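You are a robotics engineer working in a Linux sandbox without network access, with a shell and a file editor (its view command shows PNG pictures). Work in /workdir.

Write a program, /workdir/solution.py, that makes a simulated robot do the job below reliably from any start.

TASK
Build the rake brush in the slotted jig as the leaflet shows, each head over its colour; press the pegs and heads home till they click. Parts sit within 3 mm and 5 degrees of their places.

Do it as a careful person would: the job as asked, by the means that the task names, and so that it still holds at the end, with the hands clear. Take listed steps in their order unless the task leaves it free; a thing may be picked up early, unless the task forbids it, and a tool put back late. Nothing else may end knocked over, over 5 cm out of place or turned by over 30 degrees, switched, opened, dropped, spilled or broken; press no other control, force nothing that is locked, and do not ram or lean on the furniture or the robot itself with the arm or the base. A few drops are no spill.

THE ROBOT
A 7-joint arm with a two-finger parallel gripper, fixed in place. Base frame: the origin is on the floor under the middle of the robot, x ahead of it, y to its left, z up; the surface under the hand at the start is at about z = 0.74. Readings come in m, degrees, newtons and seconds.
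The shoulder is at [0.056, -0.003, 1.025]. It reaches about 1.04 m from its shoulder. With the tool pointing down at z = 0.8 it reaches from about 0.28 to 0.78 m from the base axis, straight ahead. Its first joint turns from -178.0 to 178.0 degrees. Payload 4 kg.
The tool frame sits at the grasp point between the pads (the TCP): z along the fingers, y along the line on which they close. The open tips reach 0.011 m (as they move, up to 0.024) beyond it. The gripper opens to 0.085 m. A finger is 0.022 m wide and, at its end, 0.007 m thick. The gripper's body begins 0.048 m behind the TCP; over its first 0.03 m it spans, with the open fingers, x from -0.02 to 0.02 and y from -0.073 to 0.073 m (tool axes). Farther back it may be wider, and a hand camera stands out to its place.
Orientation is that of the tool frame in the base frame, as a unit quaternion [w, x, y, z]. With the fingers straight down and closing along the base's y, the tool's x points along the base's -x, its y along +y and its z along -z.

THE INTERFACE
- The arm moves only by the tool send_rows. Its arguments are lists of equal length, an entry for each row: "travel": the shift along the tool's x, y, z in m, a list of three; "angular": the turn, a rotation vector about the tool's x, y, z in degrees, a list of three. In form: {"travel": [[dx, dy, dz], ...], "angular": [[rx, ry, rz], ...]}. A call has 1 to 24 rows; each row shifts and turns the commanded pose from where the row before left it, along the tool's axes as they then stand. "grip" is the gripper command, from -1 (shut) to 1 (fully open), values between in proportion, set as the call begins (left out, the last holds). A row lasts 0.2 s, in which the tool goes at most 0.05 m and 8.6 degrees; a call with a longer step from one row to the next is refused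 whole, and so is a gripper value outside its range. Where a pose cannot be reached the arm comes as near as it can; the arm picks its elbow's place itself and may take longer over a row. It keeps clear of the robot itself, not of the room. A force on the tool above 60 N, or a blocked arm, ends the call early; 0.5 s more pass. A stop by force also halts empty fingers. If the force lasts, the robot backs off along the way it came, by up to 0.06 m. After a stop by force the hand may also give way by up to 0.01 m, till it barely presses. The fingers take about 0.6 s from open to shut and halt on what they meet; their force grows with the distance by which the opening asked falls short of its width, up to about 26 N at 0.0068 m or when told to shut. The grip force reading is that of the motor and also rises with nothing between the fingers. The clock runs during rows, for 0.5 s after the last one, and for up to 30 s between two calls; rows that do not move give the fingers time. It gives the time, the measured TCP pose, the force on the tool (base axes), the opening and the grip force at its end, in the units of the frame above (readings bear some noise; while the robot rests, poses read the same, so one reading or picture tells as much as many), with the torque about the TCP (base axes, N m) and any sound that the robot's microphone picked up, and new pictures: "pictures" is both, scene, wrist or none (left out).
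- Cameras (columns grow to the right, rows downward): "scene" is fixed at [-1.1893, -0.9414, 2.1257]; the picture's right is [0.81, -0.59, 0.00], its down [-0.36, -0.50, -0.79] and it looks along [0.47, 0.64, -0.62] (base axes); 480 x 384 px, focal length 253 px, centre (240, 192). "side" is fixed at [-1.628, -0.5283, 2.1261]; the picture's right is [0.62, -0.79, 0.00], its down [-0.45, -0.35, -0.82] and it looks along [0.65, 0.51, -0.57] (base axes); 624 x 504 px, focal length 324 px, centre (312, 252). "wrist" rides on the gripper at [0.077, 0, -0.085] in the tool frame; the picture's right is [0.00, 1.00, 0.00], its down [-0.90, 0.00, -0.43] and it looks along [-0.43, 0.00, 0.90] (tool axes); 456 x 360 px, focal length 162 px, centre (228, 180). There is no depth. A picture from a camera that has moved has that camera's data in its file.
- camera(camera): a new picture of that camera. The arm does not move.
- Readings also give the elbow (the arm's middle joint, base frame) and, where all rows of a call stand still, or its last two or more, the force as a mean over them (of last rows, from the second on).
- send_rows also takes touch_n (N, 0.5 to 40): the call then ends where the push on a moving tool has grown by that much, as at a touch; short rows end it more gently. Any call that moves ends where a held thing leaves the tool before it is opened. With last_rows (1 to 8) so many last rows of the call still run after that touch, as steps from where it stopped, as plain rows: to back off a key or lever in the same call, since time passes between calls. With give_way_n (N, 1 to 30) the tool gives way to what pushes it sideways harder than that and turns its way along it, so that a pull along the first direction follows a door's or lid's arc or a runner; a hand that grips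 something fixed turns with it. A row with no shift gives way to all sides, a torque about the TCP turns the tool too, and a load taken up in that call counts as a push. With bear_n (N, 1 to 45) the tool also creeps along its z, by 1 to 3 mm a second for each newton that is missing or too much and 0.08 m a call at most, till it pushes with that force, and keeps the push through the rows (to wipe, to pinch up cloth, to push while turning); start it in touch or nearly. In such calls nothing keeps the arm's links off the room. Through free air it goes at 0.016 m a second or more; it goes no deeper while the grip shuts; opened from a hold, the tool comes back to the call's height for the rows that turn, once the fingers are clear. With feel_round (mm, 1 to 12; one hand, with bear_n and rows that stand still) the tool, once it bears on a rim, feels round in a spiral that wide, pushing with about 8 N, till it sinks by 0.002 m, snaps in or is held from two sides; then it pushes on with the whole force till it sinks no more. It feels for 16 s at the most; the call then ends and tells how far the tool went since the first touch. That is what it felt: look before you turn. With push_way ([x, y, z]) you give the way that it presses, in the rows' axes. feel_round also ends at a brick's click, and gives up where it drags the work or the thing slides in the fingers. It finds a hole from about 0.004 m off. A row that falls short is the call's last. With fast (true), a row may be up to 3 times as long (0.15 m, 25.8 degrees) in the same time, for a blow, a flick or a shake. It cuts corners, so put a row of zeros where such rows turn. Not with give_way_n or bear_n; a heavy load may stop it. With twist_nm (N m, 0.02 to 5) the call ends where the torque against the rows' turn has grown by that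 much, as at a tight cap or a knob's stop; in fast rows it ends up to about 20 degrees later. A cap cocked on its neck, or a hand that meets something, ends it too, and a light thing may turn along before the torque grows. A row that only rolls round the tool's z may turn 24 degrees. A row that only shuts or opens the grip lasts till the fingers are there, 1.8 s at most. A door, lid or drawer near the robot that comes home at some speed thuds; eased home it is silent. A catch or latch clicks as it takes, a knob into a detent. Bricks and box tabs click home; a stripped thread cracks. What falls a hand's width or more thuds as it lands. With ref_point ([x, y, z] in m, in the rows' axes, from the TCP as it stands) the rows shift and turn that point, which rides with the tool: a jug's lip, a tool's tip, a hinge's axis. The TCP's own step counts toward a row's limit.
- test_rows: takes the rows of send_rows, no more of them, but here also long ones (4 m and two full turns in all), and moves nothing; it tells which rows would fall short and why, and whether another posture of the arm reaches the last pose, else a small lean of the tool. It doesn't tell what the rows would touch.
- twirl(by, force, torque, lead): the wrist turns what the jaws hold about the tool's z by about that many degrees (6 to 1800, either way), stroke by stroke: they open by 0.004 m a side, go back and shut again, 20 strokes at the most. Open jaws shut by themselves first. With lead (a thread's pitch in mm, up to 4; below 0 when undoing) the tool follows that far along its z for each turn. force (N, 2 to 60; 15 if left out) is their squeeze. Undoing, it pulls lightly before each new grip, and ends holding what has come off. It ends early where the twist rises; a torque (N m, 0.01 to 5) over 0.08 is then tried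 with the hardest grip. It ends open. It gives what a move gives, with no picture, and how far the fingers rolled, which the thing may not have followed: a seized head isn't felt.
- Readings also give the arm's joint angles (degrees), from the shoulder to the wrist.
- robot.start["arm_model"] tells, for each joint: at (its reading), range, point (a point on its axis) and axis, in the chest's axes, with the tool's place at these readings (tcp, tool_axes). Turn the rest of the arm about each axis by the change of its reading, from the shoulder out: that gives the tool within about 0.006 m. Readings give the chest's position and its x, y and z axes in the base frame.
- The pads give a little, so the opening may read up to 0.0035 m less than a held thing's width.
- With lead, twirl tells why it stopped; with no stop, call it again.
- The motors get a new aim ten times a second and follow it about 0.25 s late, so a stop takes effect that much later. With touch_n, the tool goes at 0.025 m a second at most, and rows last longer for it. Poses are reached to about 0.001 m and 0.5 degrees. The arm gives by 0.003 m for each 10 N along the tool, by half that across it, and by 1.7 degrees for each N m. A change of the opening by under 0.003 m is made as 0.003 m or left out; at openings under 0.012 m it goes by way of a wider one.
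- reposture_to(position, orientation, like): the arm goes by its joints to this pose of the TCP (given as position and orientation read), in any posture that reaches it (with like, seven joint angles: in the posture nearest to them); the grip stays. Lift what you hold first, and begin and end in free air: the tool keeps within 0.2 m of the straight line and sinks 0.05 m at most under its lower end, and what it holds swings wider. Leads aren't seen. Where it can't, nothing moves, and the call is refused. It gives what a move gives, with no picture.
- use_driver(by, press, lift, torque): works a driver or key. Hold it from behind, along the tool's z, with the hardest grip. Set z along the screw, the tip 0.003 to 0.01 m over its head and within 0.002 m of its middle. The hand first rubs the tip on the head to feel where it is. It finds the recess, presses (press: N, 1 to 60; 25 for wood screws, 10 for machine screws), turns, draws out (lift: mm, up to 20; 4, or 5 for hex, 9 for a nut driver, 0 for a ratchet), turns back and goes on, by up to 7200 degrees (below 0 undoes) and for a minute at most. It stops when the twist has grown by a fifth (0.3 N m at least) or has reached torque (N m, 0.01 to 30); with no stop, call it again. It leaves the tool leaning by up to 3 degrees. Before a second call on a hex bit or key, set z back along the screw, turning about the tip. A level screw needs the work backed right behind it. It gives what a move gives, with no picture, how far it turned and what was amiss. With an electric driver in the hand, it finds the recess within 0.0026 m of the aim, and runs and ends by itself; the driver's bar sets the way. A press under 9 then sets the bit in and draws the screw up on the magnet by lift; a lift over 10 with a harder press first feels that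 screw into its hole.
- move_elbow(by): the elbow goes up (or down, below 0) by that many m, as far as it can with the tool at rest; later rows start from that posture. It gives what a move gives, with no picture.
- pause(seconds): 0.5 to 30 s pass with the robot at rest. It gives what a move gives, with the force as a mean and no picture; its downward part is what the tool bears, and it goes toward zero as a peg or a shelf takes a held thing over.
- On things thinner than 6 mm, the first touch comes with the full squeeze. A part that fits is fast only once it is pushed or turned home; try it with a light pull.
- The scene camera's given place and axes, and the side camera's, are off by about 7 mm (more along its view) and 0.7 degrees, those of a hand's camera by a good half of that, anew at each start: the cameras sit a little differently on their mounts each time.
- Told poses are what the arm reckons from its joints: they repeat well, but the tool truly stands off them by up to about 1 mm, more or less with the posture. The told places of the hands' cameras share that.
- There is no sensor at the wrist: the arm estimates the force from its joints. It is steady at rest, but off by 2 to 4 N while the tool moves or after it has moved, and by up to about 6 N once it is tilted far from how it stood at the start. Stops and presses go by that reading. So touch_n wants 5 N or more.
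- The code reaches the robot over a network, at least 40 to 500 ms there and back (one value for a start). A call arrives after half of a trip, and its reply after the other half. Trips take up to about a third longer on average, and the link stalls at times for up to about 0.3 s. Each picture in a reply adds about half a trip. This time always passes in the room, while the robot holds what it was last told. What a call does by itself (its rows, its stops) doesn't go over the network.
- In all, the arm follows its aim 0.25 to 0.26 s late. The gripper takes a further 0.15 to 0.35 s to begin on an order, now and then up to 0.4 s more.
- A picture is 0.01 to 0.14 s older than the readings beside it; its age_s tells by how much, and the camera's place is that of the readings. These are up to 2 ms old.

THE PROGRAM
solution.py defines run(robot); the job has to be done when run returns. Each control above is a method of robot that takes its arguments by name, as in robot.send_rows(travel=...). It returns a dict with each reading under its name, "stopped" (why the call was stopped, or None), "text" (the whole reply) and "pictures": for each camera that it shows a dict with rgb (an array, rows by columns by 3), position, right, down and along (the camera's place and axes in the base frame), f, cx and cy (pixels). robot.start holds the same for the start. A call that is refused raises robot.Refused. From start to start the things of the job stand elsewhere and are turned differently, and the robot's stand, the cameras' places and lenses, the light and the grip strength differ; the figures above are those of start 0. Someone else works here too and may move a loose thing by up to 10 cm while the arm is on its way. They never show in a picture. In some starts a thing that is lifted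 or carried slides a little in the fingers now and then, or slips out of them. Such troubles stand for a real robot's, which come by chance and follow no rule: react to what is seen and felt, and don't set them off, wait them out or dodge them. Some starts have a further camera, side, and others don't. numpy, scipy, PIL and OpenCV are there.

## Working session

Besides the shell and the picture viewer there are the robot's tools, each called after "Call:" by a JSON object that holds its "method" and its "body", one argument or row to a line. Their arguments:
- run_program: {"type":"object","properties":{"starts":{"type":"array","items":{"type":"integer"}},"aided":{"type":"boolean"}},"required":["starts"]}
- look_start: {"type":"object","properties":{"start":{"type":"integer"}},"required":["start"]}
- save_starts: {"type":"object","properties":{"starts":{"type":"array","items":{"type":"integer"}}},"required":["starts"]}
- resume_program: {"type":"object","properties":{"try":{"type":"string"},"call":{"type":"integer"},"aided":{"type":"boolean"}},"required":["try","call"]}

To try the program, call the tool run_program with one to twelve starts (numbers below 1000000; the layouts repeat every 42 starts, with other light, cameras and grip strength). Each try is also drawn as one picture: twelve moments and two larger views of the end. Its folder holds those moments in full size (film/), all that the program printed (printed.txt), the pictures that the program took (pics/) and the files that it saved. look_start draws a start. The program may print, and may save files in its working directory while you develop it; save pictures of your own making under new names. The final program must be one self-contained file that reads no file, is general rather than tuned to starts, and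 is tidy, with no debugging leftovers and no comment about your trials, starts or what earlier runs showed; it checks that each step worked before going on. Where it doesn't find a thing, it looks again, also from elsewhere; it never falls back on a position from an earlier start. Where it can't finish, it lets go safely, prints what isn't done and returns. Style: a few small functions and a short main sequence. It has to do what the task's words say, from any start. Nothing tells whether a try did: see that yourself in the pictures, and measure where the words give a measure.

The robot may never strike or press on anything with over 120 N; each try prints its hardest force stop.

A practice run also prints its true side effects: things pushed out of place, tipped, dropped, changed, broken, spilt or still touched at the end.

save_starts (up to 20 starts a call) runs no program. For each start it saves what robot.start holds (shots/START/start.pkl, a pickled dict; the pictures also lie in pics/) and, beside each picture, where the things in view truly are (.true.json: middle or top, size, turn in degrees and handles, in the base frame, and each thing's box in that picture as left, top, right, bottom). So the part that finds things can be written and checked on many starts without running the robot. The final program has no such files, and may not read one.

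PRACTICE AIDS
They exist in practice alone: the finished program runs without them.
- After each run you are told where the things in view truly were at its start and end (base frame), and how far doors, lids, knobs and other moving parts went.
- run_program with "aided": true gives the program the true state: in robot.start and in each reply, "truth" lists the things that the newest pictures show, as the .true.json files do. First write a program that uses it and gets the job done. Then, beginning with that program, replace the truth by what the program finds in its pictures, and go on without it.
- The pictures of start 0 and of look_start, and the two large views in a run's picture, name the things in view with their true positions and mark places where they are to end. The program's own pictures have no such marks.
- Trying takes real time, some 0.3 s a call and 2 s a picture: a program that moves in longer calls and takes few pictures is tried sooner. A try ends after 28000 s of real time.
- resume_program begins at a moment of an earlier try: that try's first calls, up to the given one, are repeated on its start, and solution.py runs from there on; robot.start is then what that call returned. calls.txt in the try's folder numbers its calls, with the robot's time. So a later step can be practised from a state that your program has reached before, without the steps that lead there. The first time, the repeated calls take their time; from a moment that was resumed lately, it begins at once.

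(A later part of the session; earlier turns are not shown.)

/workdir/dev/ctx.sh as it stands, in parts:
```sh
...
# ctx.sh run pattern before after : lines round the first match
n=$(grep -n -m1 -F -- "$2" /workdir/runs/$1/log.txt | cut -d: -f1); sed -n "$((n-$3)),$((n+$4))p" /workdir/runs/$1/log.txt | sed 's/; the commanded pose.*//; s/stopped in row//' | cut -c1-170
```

Call:
{"method": "run_program", "body": {
  "starts": [12,13,14,15,16,17,18,19],
  "aided": true
}}

```text
start 12: the program ran to its end; ended at 1285 s after 691 calls; force stops 1, the hardest at 62 N; side effects: none; picture: runs/022_start12/film.png
truly, at the start (base frame, m): brush stock middle [0.563, 0.074, 0.751], turned -66.0 degrees; brush yoke middle [0.638, -0.288, 0.745], turned -84.0 degrees; short cane middle [0.737, 0.172, 0.778], turned -90.0 degrees; short cane middle [0.737, 0.131, 0.778], turned -90.0 degrees; short cane middle [0.737, 0.09, 0.778], turned -90.0 degrees; short cane middle [0.737, 0.049, 0.778], turned -90.0 degrees; short cane middle [0.737, 0.008, 0.778], turned -90.0 degrees; pine brush head middle [0.575, -0.305, 0.749], turned 49.0 degrees; rush brush head middle [0.522, -0.296, 0.749], turned 31.0 degrees; heather brush head middle [0.592, -0.095, 0.749], turned 160.0 degrees; hemp brush head middle [0.748, -0.365, 0.749], turned -108.0 degrees; locking peg middle [0.561, -0.199, 0.746], turned -57.0 degrees; locking peg middle [0.485, -0.14, 0.746], turned -100.0 degrees; twine bridle middle [0.56, 0.285, 0.749], turned -90.0 degrees; brass collar middle [0.56, 0.36, 0.751], turned -90.0 degrees; new tuft middle [0.66, 0.33, 0.777], turned -90.0 degrees
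truly, at the end (base frame, m): brush stock middle [0.67, -0.1, 0.802], turned -90.0 degrees; brush yoke middle [0.67, -0.1, 0.868], turned -90.0 degrees; short cane middle [0.671, -0.056, 0.875], turned 168.0 degrees; short cane middle [0.67, -0.078, 0.875], turned 168.0 degrees; short cane middle [0.671, -0.1, 0.875], turned 169.0 degrees; short cane middle [0.671, -0.122, 0.875], turned -79.0 degrees; short cane middle [0.671, -0.144, 0.875], turned -78.0 degrees; flax brush head middle [0.67, -0.055, 0.928], turned 103.0 degrees; pine brush head middle [0.67, -0.078, 0.928], turned 80.0 degrees; rush brush head middle [0.67, -0.1, 0.928], turned 92.0 degrees; heather brush head middle [0.67, -0.122, 0.928], turned 119.0 degrees; hemp brush head middle [0.671, -0.144, 0.928], turned 29.0 degrees; locking peg middle [0.67, -0.166, 0.879], turned -9.0 degrees; locking peg middle [0.67, -0.034, 0.867], turned 125.0 degrees; rake brush leaflet middle [0.892, -0.069, 0.873], turned -90.0 degrees
Trying again: the fingers missed the hemp head.
Trying again: the arm was stopped: the arm was blocked (hand on something outside); the commanded pose is now the measured one.
Trying again: the arm was stopped: the force on the tool passed its limit at 62 N (the readings are from after the stop); the commanded pose is now the measured one.
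The brush is built.
calls 689 t 1285 mounted 14 clicks 7 parked heat flax hemp [heat pecks 2] cpu 141

start 13: the program ran to its end; ended at 1801 s after 753 calls; force stops 0; side effects: none; picture: runs/022_start13/film.png
truly, at the start (base frame, m): brush stock middle [0.557, 0.04, 0.751], turned -73.0 degrees; brush yoke middle [0.733, -0.1, 0.745], turned 96.0 degrees; short cane middle [0.737, 0.172, 0.778], turned -90.0 degrees; short cane middle [0.737, 0.131, 0.778], turned -90.0 degrees; short cane middle [0.737, 0.09, 0.778], turned -90.0 degrees; short cane middle [0.737, 0.049, 0.778], turned -90.0 degrees; short cane middle [0.737, 0.008, 0.778], turned -90.0 degrees; flax brush head middle [0.742, -0.448, 0.749], turned 73.0 degrees; pine brush head middle [0.552, -0.276, 0.749], turned 4.0 degrees; rush brush head middle [0.529, -0.118, 0.749], turned 45.0 degrees; heather brush head middle [0.753, -0.193, 0.755], turned -7.0 degrees; hemp brush head middle [0.578, -0.124, 0.749], turned -171.0 degrees; locking peg middle [0.658, 0.012, 0.746], turned -101.0 degrees; locking peg middle [0.553, -0.227, 0.746], turned 3.0 degrees; twine bridle middle [0.56, 0.285, 0.749], turned -90.0 degrees; brass collar middle [0.56, 0.36, 0.751], turned -90.0 degrees
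truly, at the end (base frame, m): brush stock middle [0.67, -0.1, 0.802], turned -90.0 degrees; brush yoke middle [0.67, -0.1, 0.868], turned 91.0 degrees; short cane middle [0.67, -0.056, 0.875], turned -180.0 degrees; short cane middle [0.671, -0.078, 0.875], turned -177.0 degrees; short cane middle [0.671, -0.1, 0.875], turned -178.0 degrees; short cane middle [0.671, -0.122, 0.875], turned -89.0 degrees; short cane middle [0.671, -0.144, 0.875], turned -87.0 degrees; flax brush head middle [0.742, -0.448, 0.749], turned 73.0 degrees; pine brush head middle [0.552, -0.276, 0.749], turned 4.0 degrees; rush brush head middle [0.529, -0.118, 0.749], turned 45.0 degrees; heather brush head middle [0.551, -0.34, 0.749], turned 91.0 degrees; hemp brush head middle [0.582, -0.159, 0.749], turned -2.0 degrees; locking peg middle [0.666, -0.003, 0.746], turned 174.0 degrees; locking peg middle [0.67, -0.166, 0.866], turned -117.0 degrees; rake brush leaflet middle [0.894, -0.1, 0.873], turned -90.0 degrees
Trying again: the peg isn't in its place.
Trying again: the fingers missed the peg.
Trying again: there is no grasp for the peg.
Trying again: there is no grasp for the peg.
Trying again: there is no grasp for the peg.
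Trying again: there is no grasp for the peg.
Trying again: there is no grasp for the peg.
Trying again: there is no grasp for the peg.
Trying again: there is no grasp for the peg.
Trying again: there is no grasp for the peg.
Trying again: there is no grasp for the peg.
Trying again: there is no grasp for the peg.
Not in place: peg, hemp head, heather head, rush head, pine head, flax head.
calls 753 t 1801 mounted 8 clicks 1 parked heat yoke peg hemp [peg pecks 8] cpu 503

start 14: the program ran to its end; ended at 1098 s after 663 calls; force stops 0; side effects: none; picture: runs/022_start14/film.png
truly, at the start (base frame, m): brush stock middle [0.511, 0.07, 0.751], turned -90.0 degrees; brush yoke middle [0.538, -0.301, 0.745], turned -179.0 degrees; short cane middle [0.687, 0.172, 0.778], turned -90.0 degrees; short cane middle [0.687, 0.131, 0.778], turned -90.0 degrees; short cane middle [0.687, 0.09, 0.778], turned -90.0 degrees; short cane middle [0.687, 0.049, 0.778], turned -90.0 degrees; flax brush head middle [0.432, -0.217, 0.749], turned -8.0 degrees; pine brush head middle [0.706, -0.312, 0.749], turned 76.0 degrees; rush brush head middle [0.621, -0.17, 0.749], turned 85.0 degrees; heather brush head middle [0.593, 0.032, 0.749], turned 149.0 degrees; hemp brush head middle [0.452, -0.333, 0.754], turned -163.0 degrees; locking peg middle [0.572, 0.227, 0.746], turned 110.0 degrees; locking peg middle [0.676, 0.274, 0.746], turned -154.0 degrees; twine bridle middle [0.51, 0.285, 0.749], turned -90.0 degrees; brass collar middle [0.51, 0.36, 0.751], turned -90.0 degrees; new tuft middle [0.61, 0.33, 0.777], turned -90.0 degrees
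truly, at the end (base frame, m): brush stock middle [0.62, -0.1, 0.802], turned -90.0 degrees; brush yoke middle [0.62, -0.101, 0.868], turned -90.0 degrees; short cane middle [0.62, -0.056, 0.875], turned -85.0 degrees; short cane middle [0.62, -0.078, 0.875], turned -87.0 degrees; short cane middle [0.62, -0.1, 0.875], turned -88.0 degrees; short cane middle [0.62, -0.122, 0.875], turned -90.0 degrees; short cane middle [0.62, -0.144, 0.875], turned -90.0 degrees; flax brush head middle [0.62, -0.056, 0.928], turned 93.0 degrees; pine brush head middle [0.62, -0.078, 0.928], turned 91.0 degrees; rush brush head middle [0.62, -0.1, 0.928], turned 65.0 degrees; heather brush head middle [0.62, -0.123, 0.928], turned -103.0 degrees; hemp brush head middle [0.62, -0.144, 0.928], turned 82.0 degrees; locking peg middle [0.62, -0.034, 0.866], turned 95.0 degrees; locking peg middle [0.62, -0.166, 0.865], turned -156.0 degrees; rake brush leaflet middle [0.843, -0.148, 0.873], turned -88.0 degrees
The brush is built.
calls 663 t 1098 mounted 14 clicks 7 parked rush hemp peg [peg pecks 2] pine cpu 105

start 15: the program ran to its end; ended at 1773 s after 854 calls; force stops 0; side effects: none; picture: runs/022_start15/film.png
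truly, at the start (base frame, m): brush stock middle [0.536, 0.082, 0.751], turned -102.0 degrees; brush yoke middle [0.545, -0.424, 0.745], turned 135.0 degrees; short cane middle [0.687, 0.122, 0.778], turned -90.0 degrees; short cane middle [0.687, 0.081, 0.778], turned -90.0 degrees; short cane middle [0.687, 0.04, 0.778], turned -90.0 degrees; short cane middle [0.687, -0.001, 0.778], turned -90.0 degrees; flax brush head middle [0.701, -0.126, 0.749], turned -27.0 degrees; pine brush head middle [0.713, -0.413, 0.749], turned 8.0 degrees; rush brush head middle [0.522, -0.087, 0.749], turned -19.0 degrees; heather brush head middle [0.529, -0.134, 0.749], turned -58.0 degrees; hemp brush head middle [0.459, -0.15, 0.749], turned 106.0 degrees; locking peg middle [0.617, -0.065, 0.746], turned -71.0 degrees; locking peg middle [0.714, -0.168, 0.746], turned -43.0 degrees; madder ink bottle middle [0.51, -0.54, 0.775], turned -95.0 degrees; rake brush leaflet middle [0.835, -0.081, 0.873], turned -91.0 degrees; walnut ink bottle middle [0.61, -0.555, 0.775], turned -86.0 degrees
truly, at the end (base frame, m): brush stock middle [0.62, -0.15, 0.802], turned -90.0 degrees; brush yoke middle [0.62, -0.15, 0.868], turned 90.0 degrees; short cane middle [0.621, -0.106, 0.875], turned -91.0 degrees; short cane middle [0.621, -0.128, 0.875], turned -91.0 degrees; short cane middle [0.62, -0.15, 0.875], turned -93.0 degrees; short cane middle [0.621, -0.172, 0.875], turned -94.0 degrees; short cane middle [0.621, -0.193, 0.875], turned -102.0 degrees; flax brush head middle [0.501, -0.3, 0.749], turned 91.0 degrees; pine brush head middle [0.713, -0.413, 0.749], turned 8.0 degrees; rush brush head middle [0.522, -0.087, 0.749], turned -19.0 degrees; heather brush head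 middle [0.731, -0.06, 0.749], turned 179.0 degrees; hemp brush head middle [0.62, -0.194, 0.928], turned 56.0 degrees; locking peg middle [0.621, -0.084, 0.866], turned 121.0 degrees; locking peg middle [0.62, -0.216, 0.867], turned -156.0 degrees; rake brush leaflet middle [0.835, -0.081, 0.873], turned -91.0 degrees
Trying again: the heather head isn't in its place.
Trying again: there is no grasp for the heather head.
Trying again: there is no grasp for the heather head.
Trying again: there is no grasp for the heather head.
Trying again: there is no grasp for the heather head.
Trying again: there is no grasp for the heather head.
Trying again: there is no grasp for the heather head.
Trying again: there is no grasp for the heather head.
Trying again: there is no grasp for the heather head.
Trying again: there is no grasp for the heather head.
Trying again: there is no grasp for the heather head.
Trying again: there is no grasp for the heather head.
Not in place: heather head, rush head, pine head, flax head.
calls 853 t 1773 mounted 10 clicks 3 parked peg peg flax [stoc pecks 4] [hemp pecks 5] [heat pecks 3] cpu 435

start 16: the program ran to its end; ended at 1148 s after 670 calls; force stops 0; side effects: none; picture: runs/022_start16/film.png
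truly, at the start (base frame, m): brush stock middle [0.593, 0.118, 0.751], turned -105.0 degrees; brush yoke middle [0.539, -0.314, 0.745], turned 128.0 degrees; short cane middle [0.737, 0.172, 0.778], turned -90.0 degrees; short cane middle [0.737, 0.131, 0.778], turned -90.0 degrees; short cane middle [0.737, 0.09, 0.778], turned -90.0 degrees; short cane middle [0.737, 0.049, 0.778], turned -90.0 degrees; short cane middle [0.737, 0.008, 0.778], turned -90.0 degrees; flax brush head middle [0.736, -0.237, 0.758], turned 37.0 degrees; pine brush head middle [0.515, -0.121, 0.749], turned 11.0 degrees; rush brush head middle [0.646, -0.219, 0.755], turned 131.0 degrees; heather brush head middle [0.554, -0.056, 0.749], turned -159.0 degrees; hemp brush head middle [0.488, -0.313, 0.749], turned -145.0 degrees; locking peg middle [0.519, -0.034, 0.746], turned -78.0 degrees; twine bridle middle [0.56, 0.285, 0.749], turned -90.0 degrees; brass collar middle [0.56, 0.36, 0.751], turned -90.0 degrees; new tuft middle [0.66, 0.33, 0.777], turned -90.0 degrees
truly, at the end (base frame, m): brush stock middle [0.67, -0.1, 0.802], turned -90.0 degrees; brush yoke middle [0.67, -0.1, 0.868], turned 90.0 degrees; short cane middle [0.67, -0.056, 0.875], turned 169.0 degrees; short cane middle [0.67, -0.078, 0.875], turned 180.0 degrees; short cane middle [0.67, -0.1, 0.875], turned 180.0 degrees; short cane middle [0.671, -0.122, 0.875], turned -92.0 degrees; short cane middle [0.67, -0.144, 0.875], turned -88.0 degrees; flax brush head middle [0.67, -0.057, 0.928], turned 38.0 degrees; pine brush head middle [0.67, -0.078, 0.928], turned 89.0 degrees; rush brush head middle [0.67, -0.1, 0.928], turned 77.0 degrees; heather brush head middle [0.67, -0.122, 0.928], turned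 84.0 degrees; hemp brush head middle [0.67, -0.144, 0.928], turned -4.0 degrees; locking peg middle [0.67, -0.166, 0.866], turned -118.0 degrees; locking peg middle [0.67, -0.034, 0.866], turned 174.0 degrees; rake brush leaflet middle [0.898, -0.103, 0.873], turned -91.0 degrees
Trying again: the fingers missed the peg.
The brush is built.
calls 670 t 1148 mounted 14 clicks 7 parked rush flax peg cpu 127

start 17: the program ran to its end; ended at 1026 s after 610 calls; force stops 0; side effects: none; picture: runs/022_start17/film.png
truly, at the start (base frame, m): brush stock middle [0.381, 0.103, 0.751], turned -93.0 degrees; brush yoke middle [0.405, -0.178, 0.745], turned 62.0 degrees; short cane middle [0.587, 0.172, 0.778], turned -90.0 degrees; short cane middle [0.587, 0.131, 0.778], turned -90.0 degrees; short cane middle [0.587, 0.09, 0.778], turned -90.0 degrees; short cane middle [0.587, 0.049, 0.778], turned -90.0 degrees; short cane middle [0.587, 0.008, 0.778], turned -90.0 degrees; flax brush head middle [0.59, -0.073, 0.749], turned -140.0 degrees; pine brush head middle [0.448, -0.217, 0.749], turned 143.0 degrees; rush brush head middle [0.355, -0.206, 0.755], turned 78.0 degrees; heather brush head middle [0.442, -0.181, 0.749], turned -21.0 degrees; hemp brush head middle [0.45, -0.35, 0.749], turned -76.0 degrees; locking peg middle [0.501, 0.258, 0.746], turned -26.0 degrees; locking peg middle [0.479, 0.131, 0.746], turned -18.0 degrees; madder ink bottle middle [0.41, -0.49, 0.775], turned -95.0 degrees; walnut ink bottle middle [0.51, -0.505, 0.775], turned -86.0 degrees
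truly, at the end (base frame, m): brush stock middle [0.52, -0.1, 0.802], turned -90.0 degrees; brush yoke middle [0.52, -0.101, 0.868], turned 90.0 degrees; short cane middle [0.52, -0.056, 0.875], turned -91.0 degrees; short cane middle [0.52, -0.078, 0.875], turned -90.0 degrees; short cane middle [0.52, -0.1, 0.875], turned -90.0 degrees; short cane middle [0.52, -0.122, 0.875], turned -90.0 degrees; short cane middle [0.52, -0.144, 0.875], turned -89.0 degrees; flax brush head middle [0.52, -0.056, 0.928], turned 101.0 degrees; pine brush head middle [0.52, -0.078, 0.928], turned 104.0 degrees; rush brush head middle [0.52, -0.1, 0.928], turned 80.0 degrees; heather brush head middle [0.52, -0.122, 0.928], turned -166.0 degrees; hemp brush head middle [0.52, -0.145, 0.928], turned 89.0 degrees; locking peg middle [0.52, -0.034, 0.866], turned 65.0 degrees; locking peg middle [0.52, -0.166, 0.866], turned -120.0 degrees; rake brush leaflet middle [0.723, -0.03, 0.873], turned -87.0 degrees
The brush is built.
calls 607 t 1026 mounted 14 clicks 7 parked heat rush peg cpu 109

start 18: the program ran to its end; ended at 1699 s after 896 calls; force stops 0; side effects: none; picture: runs/022_start18/film.png
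truly, at the start (base frame, m): brush stock middle [0.546, 0.097, 0.751], turned -96.0 degrees; brush yoke middle [0.548, -0.206, 0.745], turned -5.0 degrees; short cane middle [0.737, 0.181, 0.778], turned -90.0 degrees; short cane middle [0.737, 0.14, 0.778], turned -90.0 degrees; short cane middle [0.737, 0.099, 0.778], turned -90.0 degrees; short cane middle [0.737, 0.058, 0.778], turned -90.0 degrees; pine brush head middle [0.795, -0.314, 0.749], turned 38.0 degrees; rush brush head middle [0.505, -0.134, 0.749], turned 55.0 degrees; heather brush head middle [0.545, -0.171, 0.755], turned 152.0 degrees; hemp brush head middle [0.542, -0.05, 0.749], turned -156.0 degrees; locking peg middle [0.853, 0.23, 0.746], turned 132.0 degrees; twine bridle middle [0.56, 0.335, 0.749], turned -90.0 degrees
truly, at the end (base frame, m): brush stock middle [0.67, -0.05, 0.802], turned -90.0 degrees; brush yoke middle [0.671, -0.05, 0.868], turned 90.0 degrees; short cane middle [0.67, -0.006, 0.875], turned -178.0 degrees; short cane middle [0.671, -0.028, 0.875], turned -176.0 degrees; short cane middle [0.671, -0.05, 0.875], turned -90.0 degrees; short cane middle [0.671, -0.072, 0.875], turned -90.0 degrees; short cane middle [0.67, -0.094, 0.875], turned -89.0 degrees; flax brush head middle [0.549, -0.289, 0.749], turned 92.0 degrees; pine brush head middle [0.795, -0.314, 0.749], turned 38.0 degrees; rush brush head middle [0.505, -0.134, 0.749], turned 55.0 degrees; heather brush head middle [0.546, 0.04, 0.749], turned -91.0 degrees; hemp brush head middle [0.542, -0.05, 0.749], turned -156.0 degrees; locking peg middle [0.67, -0.116, 0.866], turned -80.0 degrees; locking peg middle [0.663, 0.067, 0.747], turned 0.0 degrees; rake brush leaflet middle [0.894, -0.05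, 0.873], turned -90.0 degrees
Trying again: the fingers missed the peg.
Trying again: the fingers missed the peg.
Trying again: the fingers missed the peg.
Trying again: the fingers missed the peg.
Trying again: the fingers missed the peg.
Trying again: the fingers missed the peg.
Trying again: the fingers missed the peg.
Trying again: the peg isn't in its place.
Trying again: the peg isn't in its place.
Trying again: the peg isn't in its place.
Not in place: peg, hemp head, heather head, rush head, pine head, flax head.
calls 896 t 1699 mounted 8 clicks 1 parked flax [stoc pecks 3] heat peg peg [peg pecks 10] [peg pecks 9] peg [peg pecks 20] cpu 353

start 19: the program ran to its end; ended at 4712 s after 2150 calls; force stops 0; side effects: rake flax on the floor; picture: runs/022_start19/film.png
truly, at the start (base frame, m): brush stock middle [0.437, 0.211, 0.751], turned -39.0 degrees; brush yoke middle [0.721, -0.081, 0.745], turned -114.0 degrees; short cane middle [0.506, 0.395, 0.778], turned -45.0 degrees; short cane middle [0.535, 0.366, 0.778], turned -45.0 degrees; short cane middle [0.564, 0.337, 0.778], turned -45.0 degrees; short cane middle [0.593, 0.308, 0.778], turned -45.0 degrees; short cane middle [0.622, 0.279, 0.778], turned -45.0 degrees; flax brush head middle [0.596, -0.047, 0.749], turned -166.0 degrees; pine brush head middle [0.882, -0.101, 0.749], turned -93.0 degrees; rush brush head middle [0.701, 0.072, 0.749], turned -64.0 degrees; heather brush head middle [0.718, 0.233, 0.749], turned -22.0 degrees; hemp brush head middle [0.735, -0.038, 0.759], turned 19.0 degrees; locking peg middle [0.61, 0.524, 0.746], turned 23.0 degrees; locking peg middle [0.571, 0.076, 0.746], turned 30.0 degrees
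truly, at the end (base frame, m): brush stock middle [0.651, 0.156, 0.802], turned -45.0 degrees; brush yoke middle [0.651, 0.156, 0.868], turned -45.0 degrees; short cane middle [0.62, 0.187, 0.875], turned -45.0 degrees; short cane middle [0.635, 0.172, 0.875], turned -92.0 degrees; short cane middle [0.651, 0.156, 0.875], turned -44.0 degrees; short cane middle [0.667, 0.14, 0.875], turned -41.0 degrees; short cane middle [0.682, 0.125, 0.875], turned -50.0 degrees; flax brush head middle [1.055, -0.243, 0.009], turned -99.0 degrees; pine brush head middle [0.635, 0.172, 0.928], turned -60.0 degrees; rush brush head middle [0.651, 0.156, 0.928], turned 123.0 degrees; heather brush head middle [0.667, 0.14, 0.928], turned 134.0 degrees; hemp brush head middle [0.682, 0.125, 0.927], turned 121.0 degrees; locking peg middle [0.604, 0.202, 0.866], turned 136.0 degrees; locking peg middle [0.697, 0.109, 0.865], turned -95.0 degrees; rake brush leaflet middle [0.809, 0.314, 0.873], turned -45.0 degrees
Trying again: the arm was stopped: the held thing left the tool; the commanded pose is now the measured one.
Trying again: the flax head isn't in its place.
Trying again: the flax head isn't in its place.
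Trying again: the flax head isn't in its place.
Trying again: the flax head isn't in its place.
Trying again: the flax head isn't in its place.
Trying again: the flax head isn't in its place.
Trying again: the flax head isn't in its place.
Trying again: the flax head isn't in its place.
Trying again: the flax head isn't in its place.
Trying again: the flax head isn't in its place.
Trying again: the flax head isn't in its place.
Trying again: the flax head isn't in its place.
Not in place: flax head.
calls 2148 t 4712 mounted 13 clicks 6 parked rush hemp [peg pecks 2] [heat pecks 5] pine cpu 934
```

```bash
cd /workdir/runs; grep -nE "^==|^!!|enter|hover|mounted|press|held|before rel" 022_start12/log.txt | sed -n '30,200p' | cut -c1-150
```

```text
276:   hover cane true-est [1.6, -0.5, 2.2] tilt 0/0
278:  enter True pecks 1
283:   before release cane true-est [-0.1, -0.6, 1.9] tilt 0/0
294:   mounted cane true-est [0.7, -0.1, 0.7] tilt 0/0
297:== mount cane
307:   held cane true-est [1.0, -0.5, 0.7] tilt 0/0
313:   hover cane true-est [0.0, -0.4, 1.8] tilt 0/0
315:  enter True pecks 1
320:   before release cane true-est [0.7, -0.2, 1.0] tilt 0/0
331:   mounted cane true-est [1.7, 0.9, 0.7] tilt 0/0
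334:== mount cane
342:   held cane true-est [0.7, -0.3, 0.2] tilt 0/0
348:   hover cane true-est [0.4, -0.5, 1.4] tilt 0/0
350:  enter True pecks 1
356:   before release cane true-est [0.5, -0.2, 1.0] tilt 0/0
366:   mounted cane true-est [0.7, -0.1, 0.7] tilt 0/0
369:== mount yoke
385:   held yoke true-est [0.2, 0.1, 0.5] tilt 0/0
391:   hover yoke true-est [0.4, -0.2, 0.7] tilt 0/0
393:  enter True pecks 1
398:   before release yoke true-est [0.6, 0.1, 0.7] tilt 0/0
408:   mounted yoke true-est [1.7, -0.1, 0.7] tilt 0/0
411:== mount peg
428:   held peg true-est [0.7, -0.3, 0.8] tilt 90/90
439:   hover peg true-est [-0.2, -0.3, 0.2] tilt 0/0
441:  enter True pecks 1
443:   before release peg true-est [-0.1, -1.0, -0.3] tilt 1/0
448:  press peg
468:   mounted peg true-est [0.5, 0.9, 0.2] tilt 1/0
471:== mount peg
488:   held peg true-est [0.3, -0.7, -0.1] tilt 90/90
495:   hover peg true-est [0.6, -0.3, -0.2] tilt 1/0
497:  enter True pecks 1
499:   before release peg true-est [0.0, 0.8, -0.6] tilt 1/0
504:  press peg
525:   mounted peg true-est [0.8, -0.1, 0.2] tilt 1/0
528:== mount hemp head
546:!! pick the fingers missed the hemp head
582:== mount hemp head
595:!! locate the arm was stopped: the force on the tool passed its limit at 62 N (the readings are from after the stop); the commanded pose is now th
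628:== mount hemp head
637:== make room for hemp head
646:   held hemp head true-est [0.8, -0.4, 0.6] tilt 90/90
650:   hover hemp head true-est [0.6, -0.7, -0.9] tilt 89/90
653:   before release hemp head true-est [0.6, -1.0, 0.9] tilt 89/90
660:== mount hemp head
675:   held hemp head true-est [0.7, -1.3, 0.4] tilt 90/90
684:   hover hemp head true-est [0.5, 0.8, 0.5] tilt 1/0
686:  enter True pecks 1
694:   before release hemp head no truth
705:   mounted hemp head true-est [0.6, -0.1, 1.7] tilt 1/0
708:== mount heather head
724:   held heather head true-est [0.2, 0.9, 0.7] tilt 90/90
730:   hover heather head true-est [1.3, 0.8, -0.3] tilt 0/0
735:  enter True pecks 2
744:   before release heather head true-est [0.2, 0.9, -0.3] tilt 1/1
754:   mounted heather head true-est [0.6, 0.9, 1.7] tilt 1/0
757:== mount rush head
773:   held rush head true-est [0.0, -0.7, 0.5] tilt 90/90
780:   hover rush head true-est [0.4, -0.0, 0.1] tilt 0/0
782:  enter True pecks 1
791:   before release rush head true-est [-0.1, 0.4, -0.5] tilt 1/1
801:   mounted rush head true-est [0.7, 0.9, 1.7] tilt 1/0
804:== mount pine head
820:   held pine head true-est [0.6, 0.2, 0.4] tilt 90/90
827:   hover pine head true-est [0.2, 0.6, -0.4] tilt 1/0
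829:  enter True pecks 1
837:   before release pine head true-est [0.2, 0.4, -0.4] tilt 0/0
847:   mounted pine head true-est [0.7, 0.9, 1.7] tilt 1/0
850:== mount flax head
867:   held flax head true-est [2.0, -0.5, 0.3] tilt 90/90
874:   hover flax head true-est [-0.3, -0.1, 0.9] tilt 0/0
876:  enter True pecks 1
885:   before release flax head true-est [0.7, 0.4, 0.8] tilt 1/1
896:   mounted flax head true-est [0.7, 0.9, 1.7] tilt 2/0
```

```bash
cd /workdir/runs; sed -n '528,600p' 022_start12/log.txt | sed 's/; the commanded pose.*//; s/stopped in row//' | cut -c1-170
```

```text
== mount hemp head
   #412 t745 repo  [6.2, -146.4, 167.1] w85.1 [1.4, -0.8, 0.4]  
   #413 t748 repo  [11.4, -291.8, 81.7] w85.1 [2.2, -1.0, 0.3]  
   #414 t749 send  [11.4, -291.8, 81.7] w85.1 [2.2, -1.0, 0.3]  
   #415 t752 repo  [3.6, -273.0, 62.7] w85.1 [1.5, -1.5, -0.3]  
   #416 t753 send  [3.6, -272.9, 62.2] w85.1 [1.4, -1.6, -0.3]  
    fit hemp head 0.25 [97.0, -318.0, 9.0]
    fit hemp head 0.24 [102.0, -318.0, 9.0]
    fit hemp head 0.24 [98.0, -319.0, 9.0]
    fit hemp head 0.2 [116.0, -318.0, 9.0]
  find hemp head 0.24 [98.0, -319.0, 9.0] 1.0s
  located hemp head [97.0, -318.0, 9.0] true-est [-19.2, 53.2, 0.4] tilt 90/90 2.9s
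  pick cost 2.0 w18/35 [92.0, -319.0, 28.0] z [ 0.61  0.   -0.79] goal [0.0, -44.0, 153.0] put z [-0.   -0.79 -0.61]
   #417 t757 send {'grip': -0.18} [3.6, -272.9, 62.3] w34.7 [1.5, -1.5, -0.3]  
   #418 t760 repo  [92.4, -318.9, 63.3] w34.7 [0.8, -1.7, 1.5]  
   #419 t762 send {'touch_n': 7} [92.5, -318.7, 27.9] w34.7 [1.1, -2.8, 1.1]  
   #420 t764 send {'grip': -1.0} [92.4, -318.9, 28.0] w0.0 [1.2, -2.8, 0.9]  
   #421 t765 send {'grip': -0.18} [92.4, -318.8, 28.0] w34.7 [1.2, -2.7, 0.9]  
!! pick the fingers missed the hemp head
   #422 t767 send  [92.2, -319.2, 58.7] w34.7 [0.8, -2.2, -0.2]  
   #423 t768 send {'grip': 1.0} [92.2, -319.1, 58.5] w84.7 [0.8, -2.2, -0.1]  
   #424 t772 repo  [26.3, -100.1, 126.7] w84.3 [6.5, -1.8, 2.3] the arm was blocked (hand on something outside)
   #425 t773 send  [24.1, -100.6, 154.7] w84.7 [1.0, -1.4, -0.2]  {'stops so far': 1}
   #426 t774 send {'grip': 1.0} [24.2, -100.8, 154.7] w84.7 [1.1, -1.3, 0.0]  {'stops so far': 1}
   #427 t777 repo  [24.8, -102.0, 215.7] w84.7 [0.7, -2.4, -0.6]  {'stops so far': 1}
   #428 t780 repo  [-161.8, 270.4, 219.8] w84.7 [2.3, -1.0, 0.7]  {'stops so far': 1}
   #429 t782 repo  [-162.2, 270.2, 159.6] w84.7 [1.3, -1.3, 1.4]  {'stops so far': 1}
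   #430 t783 send  [-162.3, 270.2, 159.6] w84.7 [1.4, -1.3, 1.4]  {'stops so far': 1}
   #431 t786 repo  [-162.5, 89.9, 159.5] w84.7 [1.5, -1.0, 0.0]  {'stops so far': 1}
   #432 t787 send  [-162.4, 90.1, 159.3] w84.7 [1.5, -1.0, 0.0]  {'stops so far': 1}
   #433 t791 repo  [-162.2, -90.1, 159.5] w84.7 [0.9, -0.5, 0.3]  {'stops so far': 1}
   #434 t792 send  [-162.2, -89.8, 159.8] w84.7 [1.0, -0.5, 0.3]  {'stops so far': 1}
   #435 t795 repo  [-162.3, -270.9, 159.2] w84.7 [1.5, -1.2, 0.0]  {'stops so far': 1}
   #436 t796 send  [-162.1, -270.5, 159.5] w84.7 [1.5, -1.2, 0.1]  {'stops so far': 1}
   #437 t800 repo  [7.5, -269.7, 159.4] w84.7 [0.2, -1.1, -0.9]  {'stops so far': 1}
   #438 t801 send  [7.2, -269.9, 160.0] w84.7 [0.1, -0.9, -0.8]  {'stops so far': 1}
   #439 t804 repo  [-9.5, -90.0, 225.4] w84.7 [1.7, -2.2, 0.4]  {'stops so far': 1}
   #440 t805 send  [-9.5, -90.0, 225.0] w84.7 [1.6, -2.2, 0.6]  {'stops so far': 1}
   #441 t808 repo  [-10.1, 90.0, 225.5] w84.7 [1.6, -1.1, -0.1]  {'stops so far': 1}
   #442 t809 send  [-10.0, 89.6, 225.2] w84.7 [1.8, -1.3, -0.1]  {'stops so far': 1}
   #443 t813 repo  [7.6, 270.6, 159.1] w84.7 [1.3, -0.8, 0.4]  {'stops so far': 1}
   #444 t814 send  [7.7, 270.3, 159.5] w84.7 [1.2, -0.8, 0.5]  {'stops so far': 1}
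    fit hemp head 0.23 [142.0, -315.0, 9.0]
    fit hemp head 0.2 [123.0, -315.0, 9.0]
    fit hemp head 0.2 [159.0, -316.0, 9.0]
  find hemp head 0.23 [142.0, -315.0, 9.0] 2.5s
    fit heather head 0.58 [-124.0, 0.0, 9.0]
  find heather head 0.58 [-124.0, 0.0, 9.0] 1.5s
    fit rush head 0.69 [-148.0, -195.0, 9.0]
  find rush head 0.69 [-148.0, -195.0, 9.0] 1.5s
    fit pine head 0.56 [-95.0, -204.0, 9.0]
  find pine head 0.56 [-95.0, -204.0, 9.0] 1.5s
    fit flax head 0.59 [-120.0, 87.0, 9.0]
  find flax head 0.59 [-120.0, 87.0, 9.0] 1.9s
== mount hemp head
   #445 t825 repo  [7.2, 270.8, 219.7] w84.7 [2.3, -1.8, -1.3]  {'stops so far': 1}
   #446 t829 repo  [66.4, -250.4, 110.0] w84.7 [1.8, -1.7, 0.4]  {'stops so far': 1}
   #447 t830 repo  [66.4, -251.3, 50.9] w84.7 [1.1, -0.2, 0.5]  {'stops so far': 1}
   #448 t832 send  [66.1, -251.4, 50.0] w84.7 [1.3, -0.1, 0.5]  {'stops so far': 1}
   #449 t834 repo  [57.7, -273.4, 61.8] w84.7 [1.1, -1.1, 1.3]  {'stops so far': 1}
   #450 t835 send  [57.8, -273.1, 62.1] w84.7 [1.1, -1.2, 1.2]  {'stops so far': 1}
    fit hemp head -0.05 [145.0, -319.0, 9.0]
    fit hemp head 0.15 [205.0, -319.0, 9.0]
    fit hemp head 0.05 [193.0, -318.0, 9.0]
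    fit hemp head -0.11 [110.0, -319.0, 9.0]
  find hemp head 0.15 [205.0, -319.0, 9.0] 1.1s
   #451 t841 repo  [22.7, -54.8, 115.9] w84.7 [10.1, -3.0, 2.3] the force on the tool passed its limit at 62 N (the readings are from after the stop); the {'heard': 'pop'
!! locate the arm was stopped: the force on the tool passed its limit at 62 N (the readings are from after the stop)
   #452 t843 send  [18.3, -56.8, 141.9] w84.7 [1.7, -1.3, -0.3]  {'stops so far': '2, the hardest at 62 N'}
   #453 t845 send {'grip': 1.0} [18.4, -56.7, 142.0] w84.7 [1.8, -1.2, -0.3]  {'stops so far': '2, the hardest at 62 N'}
   #454 t847 repo  [18.2, -57.2, 201.9] w84.7 [1.2, -2.0, 0.1]  {'stops so far': '2, the hardest at 62 N'}
   #455 t850 repo  [-162.7, 270.0, 219.5] w84.7 [1.7, -1.3, 0.1]  {'stops so far': '2, the hardest at 62 N'}
   #456 t852 repo  [-162.1, 269.8, 159.3] w84.7 [1.2, -0.3, 0.3]  {'stops so far': '2, the hardest at 62 N'}
```

View /workdir/runs/022_start12/film.png

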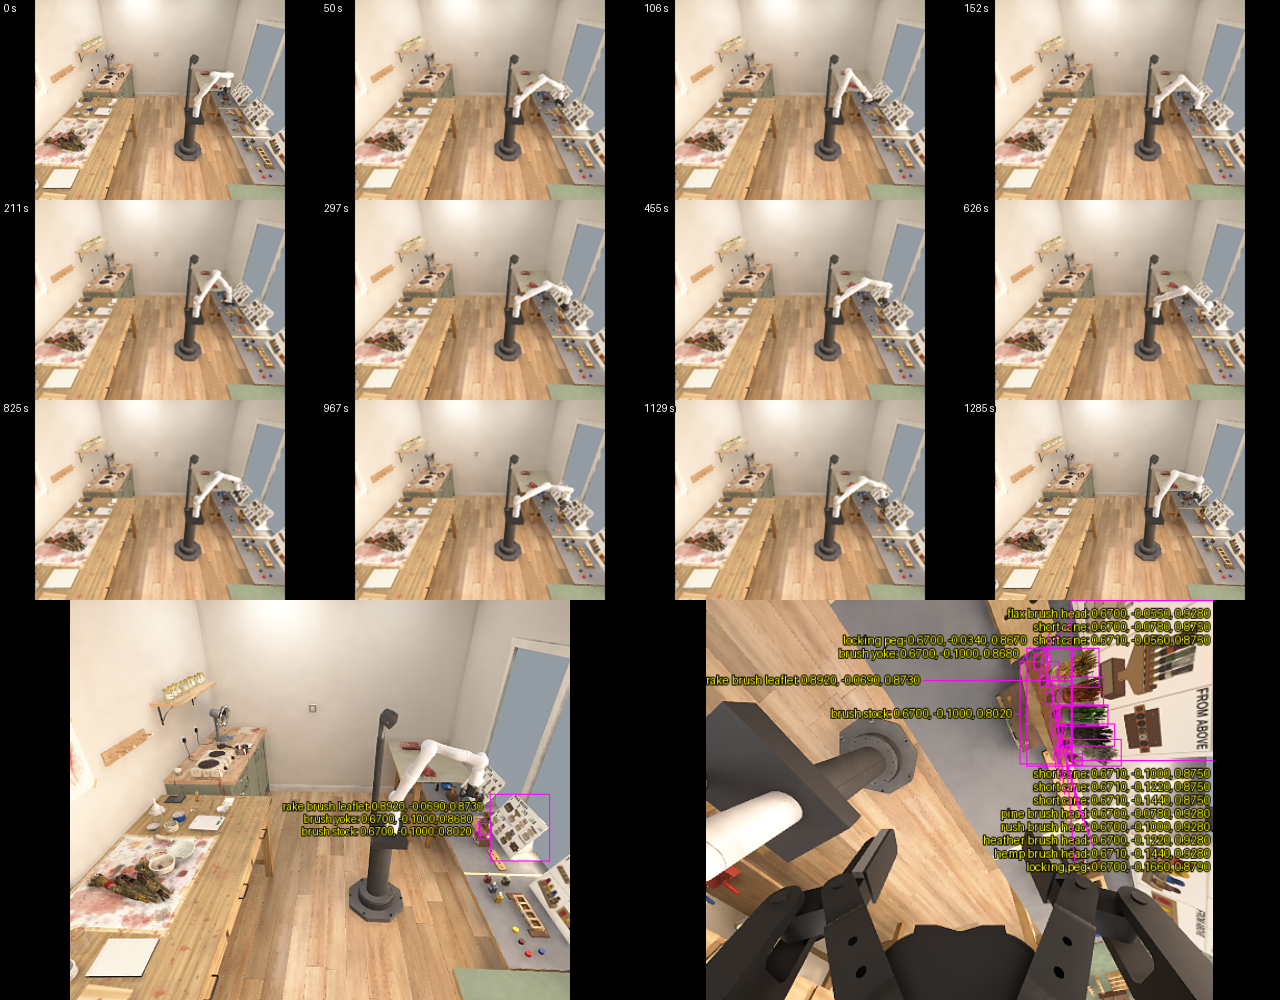

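```bash
cd /workdir/runs; n=$(grep -n "pecks 8" 022_start13/log.txt | cut -d: -f1); sed -n "$((n-48)),$((n+32))p" 022_start13/log.txt | sed 's/; the commanded pose.*//; s/stopped in row//' | cut -c1-150
```

```text
   #410 t757 send  [24.7, -27.7, 267.4] w84.8 [-0.4, -2.1, -1.6]  
   #411 t758 send {'grip': 1.0} [24.6, -27.7, 267.2] w84.8 [-0.5, -1.9, -1.3]  
== mount peg
   #412 t760 repo  [24.6, -27.7, 297.1] w84.8 [-0.2, -0.2, -0.7]  
   #413 t763 repo  [-100.5, 59.6, 132.4] w84.8 [-2.0, -0.8, -1.4]  
   #414 t764 repo  [-100.7, 59.6, 101.8] w84.8 [-0.9, -0.5, 1.2]  
   #415 t765 send  [-100.5, 60.1, 102.3] w84.8 [-0.8, -0.4, 1.6]  
   #416 t769 repo  [-126.6, 137.1, 78.6] w84.8 [0.1, -1.3, -0.3]  
   #417 t770 send  [-126.5, 137.2, 78.7] w84.8 [0.1, -1.3, -0.2]  
    fit peg 0.69 [-149.0, 60.0, 6.0]
  located peg [-149.0, 60.0, 6.0] true-est [0.0, 0.6, -0.1] tilt 90/90 2.3s
  pick cost 2.6 w13/30 [-149.0, 33.0, 27.0] z [-0.    0.71 -0.71] goal [0.0, 66.0, 113.0] put z [ 0.35 -0.61 -0.71]
   #418 t773 send {'grip': -0.29} [-126.4, 136.7, 78.7] w30.1 [-0.3, -1.3, 0.4]  
   #419 t776 repo  [-149.3, 33.0, 61.5] w30.1 [-1.5, -0.5, 0.1]  
   #420 t779 send {'touch_n': 7} [-149.2, 32.8, 26.8] w30.1 [-1.8, -1.6, 0.9]  
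   #421 t780 send {'grip': -1.0} [-149.4, 32.9, 26.9] w12.8 [-2.2, -1.6, 1.0]  
   #422 t781 send  [-149.4, 33.1, 62.0] w12.8 [-1.9, -0.8, 0.4]  
   #423 t782 send  [-149.1, 33.0, 61.8] w12.8 [-1.9, -0.6, 0.5]  
   held peg true-est [-0.5, 0.4, 0.8] tilt 90/90
   #424 t784 repo  [-149.0, 33.2, 91.3] w12.8 [-1.6, -0.2, 0.0]  
   #425 t786 repo  [-79.7, 57.9, 160.6] w12.8 [0.5, -1.2, 0.1]  
   #426 t790 repo  [-10.0, 83.3, 230.6] w12.8 [-0.1, -1.5, -0.9]  
   #427 t791 repo  [-9.7, 83.5, 200.4] w12.8 [-0.7, -1.2, -1.0]  
   #428 t792 send  [-10.6, 83.4, 195.4] w12.8 [-1.0, -2.2, -0.8]  
   #429 t792 send  [-10.5, 83.4, 195.8] w12.8 [-0.8, -2.3, -0.7]  
   hover peg true-est [-0.7, 0.8, -0.1] tilt 2/0
   #430 t795 send {'touch_n': 7} [-9.8, 84.2, 180.2] w12.8 [-0.7, -0.7, 1.2]  8: TOUCH
   #431 t796 send  [-10.2, 84.0, 184.5] w12.8 [-0.6, 0.1, 0.0]  
   #432 t797 send  [-11.7, 86.1, 185.1] w12.8 [0.1, -0.3, 0.5]  
   #433 t799 send {'touch_n': 7} [-10.4, 86.8, 180.0] w12.8 [0.1, -0.2, 1.5]  5: TOUCH
   #434 t800 send  [-10.8, 86.6, 183.7] w12.8 [-0.1, -0.9, -1.5]  
   #435 t801 send  [-9.1, 82.0, 184.0] w12.8 [-0.2, -0.7, -1.1]  
   #436 t803 send {'touch_n': 7} [-9.2, 82.4, 179.5] w12.8 [-0.2, -0.7, 0.7]  5: TOUCH
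   #437 t804 send  [-9.5, 82.2, 183.7] w12.8 [-0.9, -0.9, -0.3]  
   #438 t805 send  [-12.9, 84.3, 184.3] w12.8 [-0.2, -1.0, -0.9]  
   #439 t806 send {'touch_n': 7} [-12.4, 85.2, 179.3] w12.8 [-0.6, -1.6, 0.6]  5: TOUCH
   #440 t808 send  [-12.6, 85.1, 183.5] w12.8 [-0.2, -2.4, -1.6]  
   #441 t808 send  [-8.4, 83.5, 183.8] w12.8 [0.0, -1.8, -2.3]  
   #442 t810 send {'touch_n': 7} [-7.8, 84.7, 179.7] w12.8 [-0.3, -0.6, -0.3]  5: TOUCH
   #443 t811 send  [-8.1, 84.7, 183.5] w12.8 [0.8, -0.9, -0.6]  
   #444 t812 send  [-8.9, 85.3, 183.9] w12.8 [0.4, -1.2, -1.4]  
   #445 t814 send {'touch_n': 7} [-8.6, 86.5, 178.7] w12.8 [1.6, -0.3, -0.5]  5: TOUCH
   #446 t815 send  [-8.6, 86.9, 183.3] w12.8 [1.0, -0.5, -1.9]  
   #447 t816 send  [-11.9, 81.9, 183.3] w12.8 [1.0, -0.8, -2.2]  
   #448 t818 send {'touch_n': 7} [-10.5, 82.1, 177.6] w12.8 [2.4, -1.6, -0.2]  5: TOUCH
   #449 t819 send  [-11.0, 82.4, 182.7] w12.8 [1.6, -0.1, -1.4]  
   #450 t820 send  [-13.4, 86.2, 183.0] w12.8 [2.3, -0.9, -1.0]  
   #451 t822 send {'touch_n': 7} [-12.7, 89.2, 161.2] w12.8 [-0.0, 2.3, 3.3]  
  enter True pecks 8
   #452 t823 send  [-12.7, 89.1, 160.8] w12.8 [0.3, 2.4, 2.9]  
   before release peg true-est [-3.6, 5.9, 0.1] tilt 19/0
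   #453 t824 send  [-13.0, 89.0, 160.3] w12.8 [0.0, -1.6, -0.1]  
   #454 t826 send {'grip': -0.49} [-13.0, 89.0, 160.3] w21.8 [0.2, -2.5, -0.9]  
   #455 t827 send  [-27.3, 113.5, 189.2] w21.8 [1.0, -1.2, -1.7]  
   #456 t828 send  [-27.5, 113.5, 229.2] w21.8 [-0.5, -1.8, -1.9]  
  press peg
   #457 t830 send {'grip': -1.0} [-27.3, 113.6, 229.5] w0.0 [-0.3, -2.0, -2.0]  
   #458 t833 repo  [-0.2, 65.5, 221.1] w0.0 [-0.8, -0.8, 0.6]  
   #459 t836 send {'touch_n': 6} [-0.2, 65.6, 170.8] w0.0 [1.8, -1.4, -0.2]  
   #460 t837 send  [-0.1, 66.1, 169.0] w0.0 [1.2, -1.3, -0.5]  
   #461 t838 send  [0.2, 65.9, 166.6] w0.0 [0.5, -1.8, -1.1]  
   #462 t839 send  [-0.9, 65.8, 164.7] w0.0 [0.7, -2.0, -1.0]  
   #463 t840 send  [-0.5, 65.9, 215.6] w0.0 [-1.5, -0.7, 1.1]  
!! press_home the peg isn't in its place
   #464 t842 send  [-0.4, 66.0, 245.8] w0.0 [0.3, -1.0, 1.9]  
   #465 t843 send {'grip': 1.0} [-0.3, 65.9, 245.4] w85.1 [0.1, -1.1, 1.8]  
   #466 t848 repo  [-162.9, 270.1, 159.5] w85.1 [0.4, 0.0, 0.3]  
   #467 t849 send  [-162.7, 269.9, 159.4] w85.1 [0.3, 0.0, 0.2]  
   #468 t853 repo  [-162.7, 89.7, 158.8] w85.1 [-1.0, -2.3, 0.6]  
   #469 t854 send  [-162.6, 89.9, 158.6] w85.1 [-1.0, -2.5, 0.5]  
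   #470 t857 repo  [-162.6, -90.4, 158.9] w85.1 [0.4, -1.8, -0.9]  
   #471 t858 send  [-162.6, -90.0, 158.9] w85.1 [0.3, -1.8, -1.0]  
   #472 t862 repo  [-162.8, -270.3, 159.0] w85.1 [0.2, -0.7, 1.8]  
   #473 t863 send  [-162.6, -270.1, 159.1] w85.1 [0.0, -0.7, 1.2]  
   #474 t867 repo  [7.7, -269.7, 160.9] w85.1 [-1.2, -3.0, 0.6]  
   #475 t869 send  [7.5, -270.0, 159.2] w85.1 [-1.7, -3.0, 0.8]  
   #476 t872 repo  [-9.8, -89.4, 224.1] w85.1 [0.0, -1.8, -0.6]  
   #477 t873 send  [-9.7, -89.9, 224.0] w85.1 [0.2, -1.7, -0.5]  
   #478 t876 repo  [-9.5, -90.2, 255.0] w85.1 [0.7, -0.9, 0.1]  
   #479 t879 repo  [17.6, 128.5, 191.9] w85.1 [0.1, -1.3, -1.3]  
   #480 t880 repo  [17.4, 128.4, 161.5] w85.1 [0.8, -1.7, -0.5]  
```

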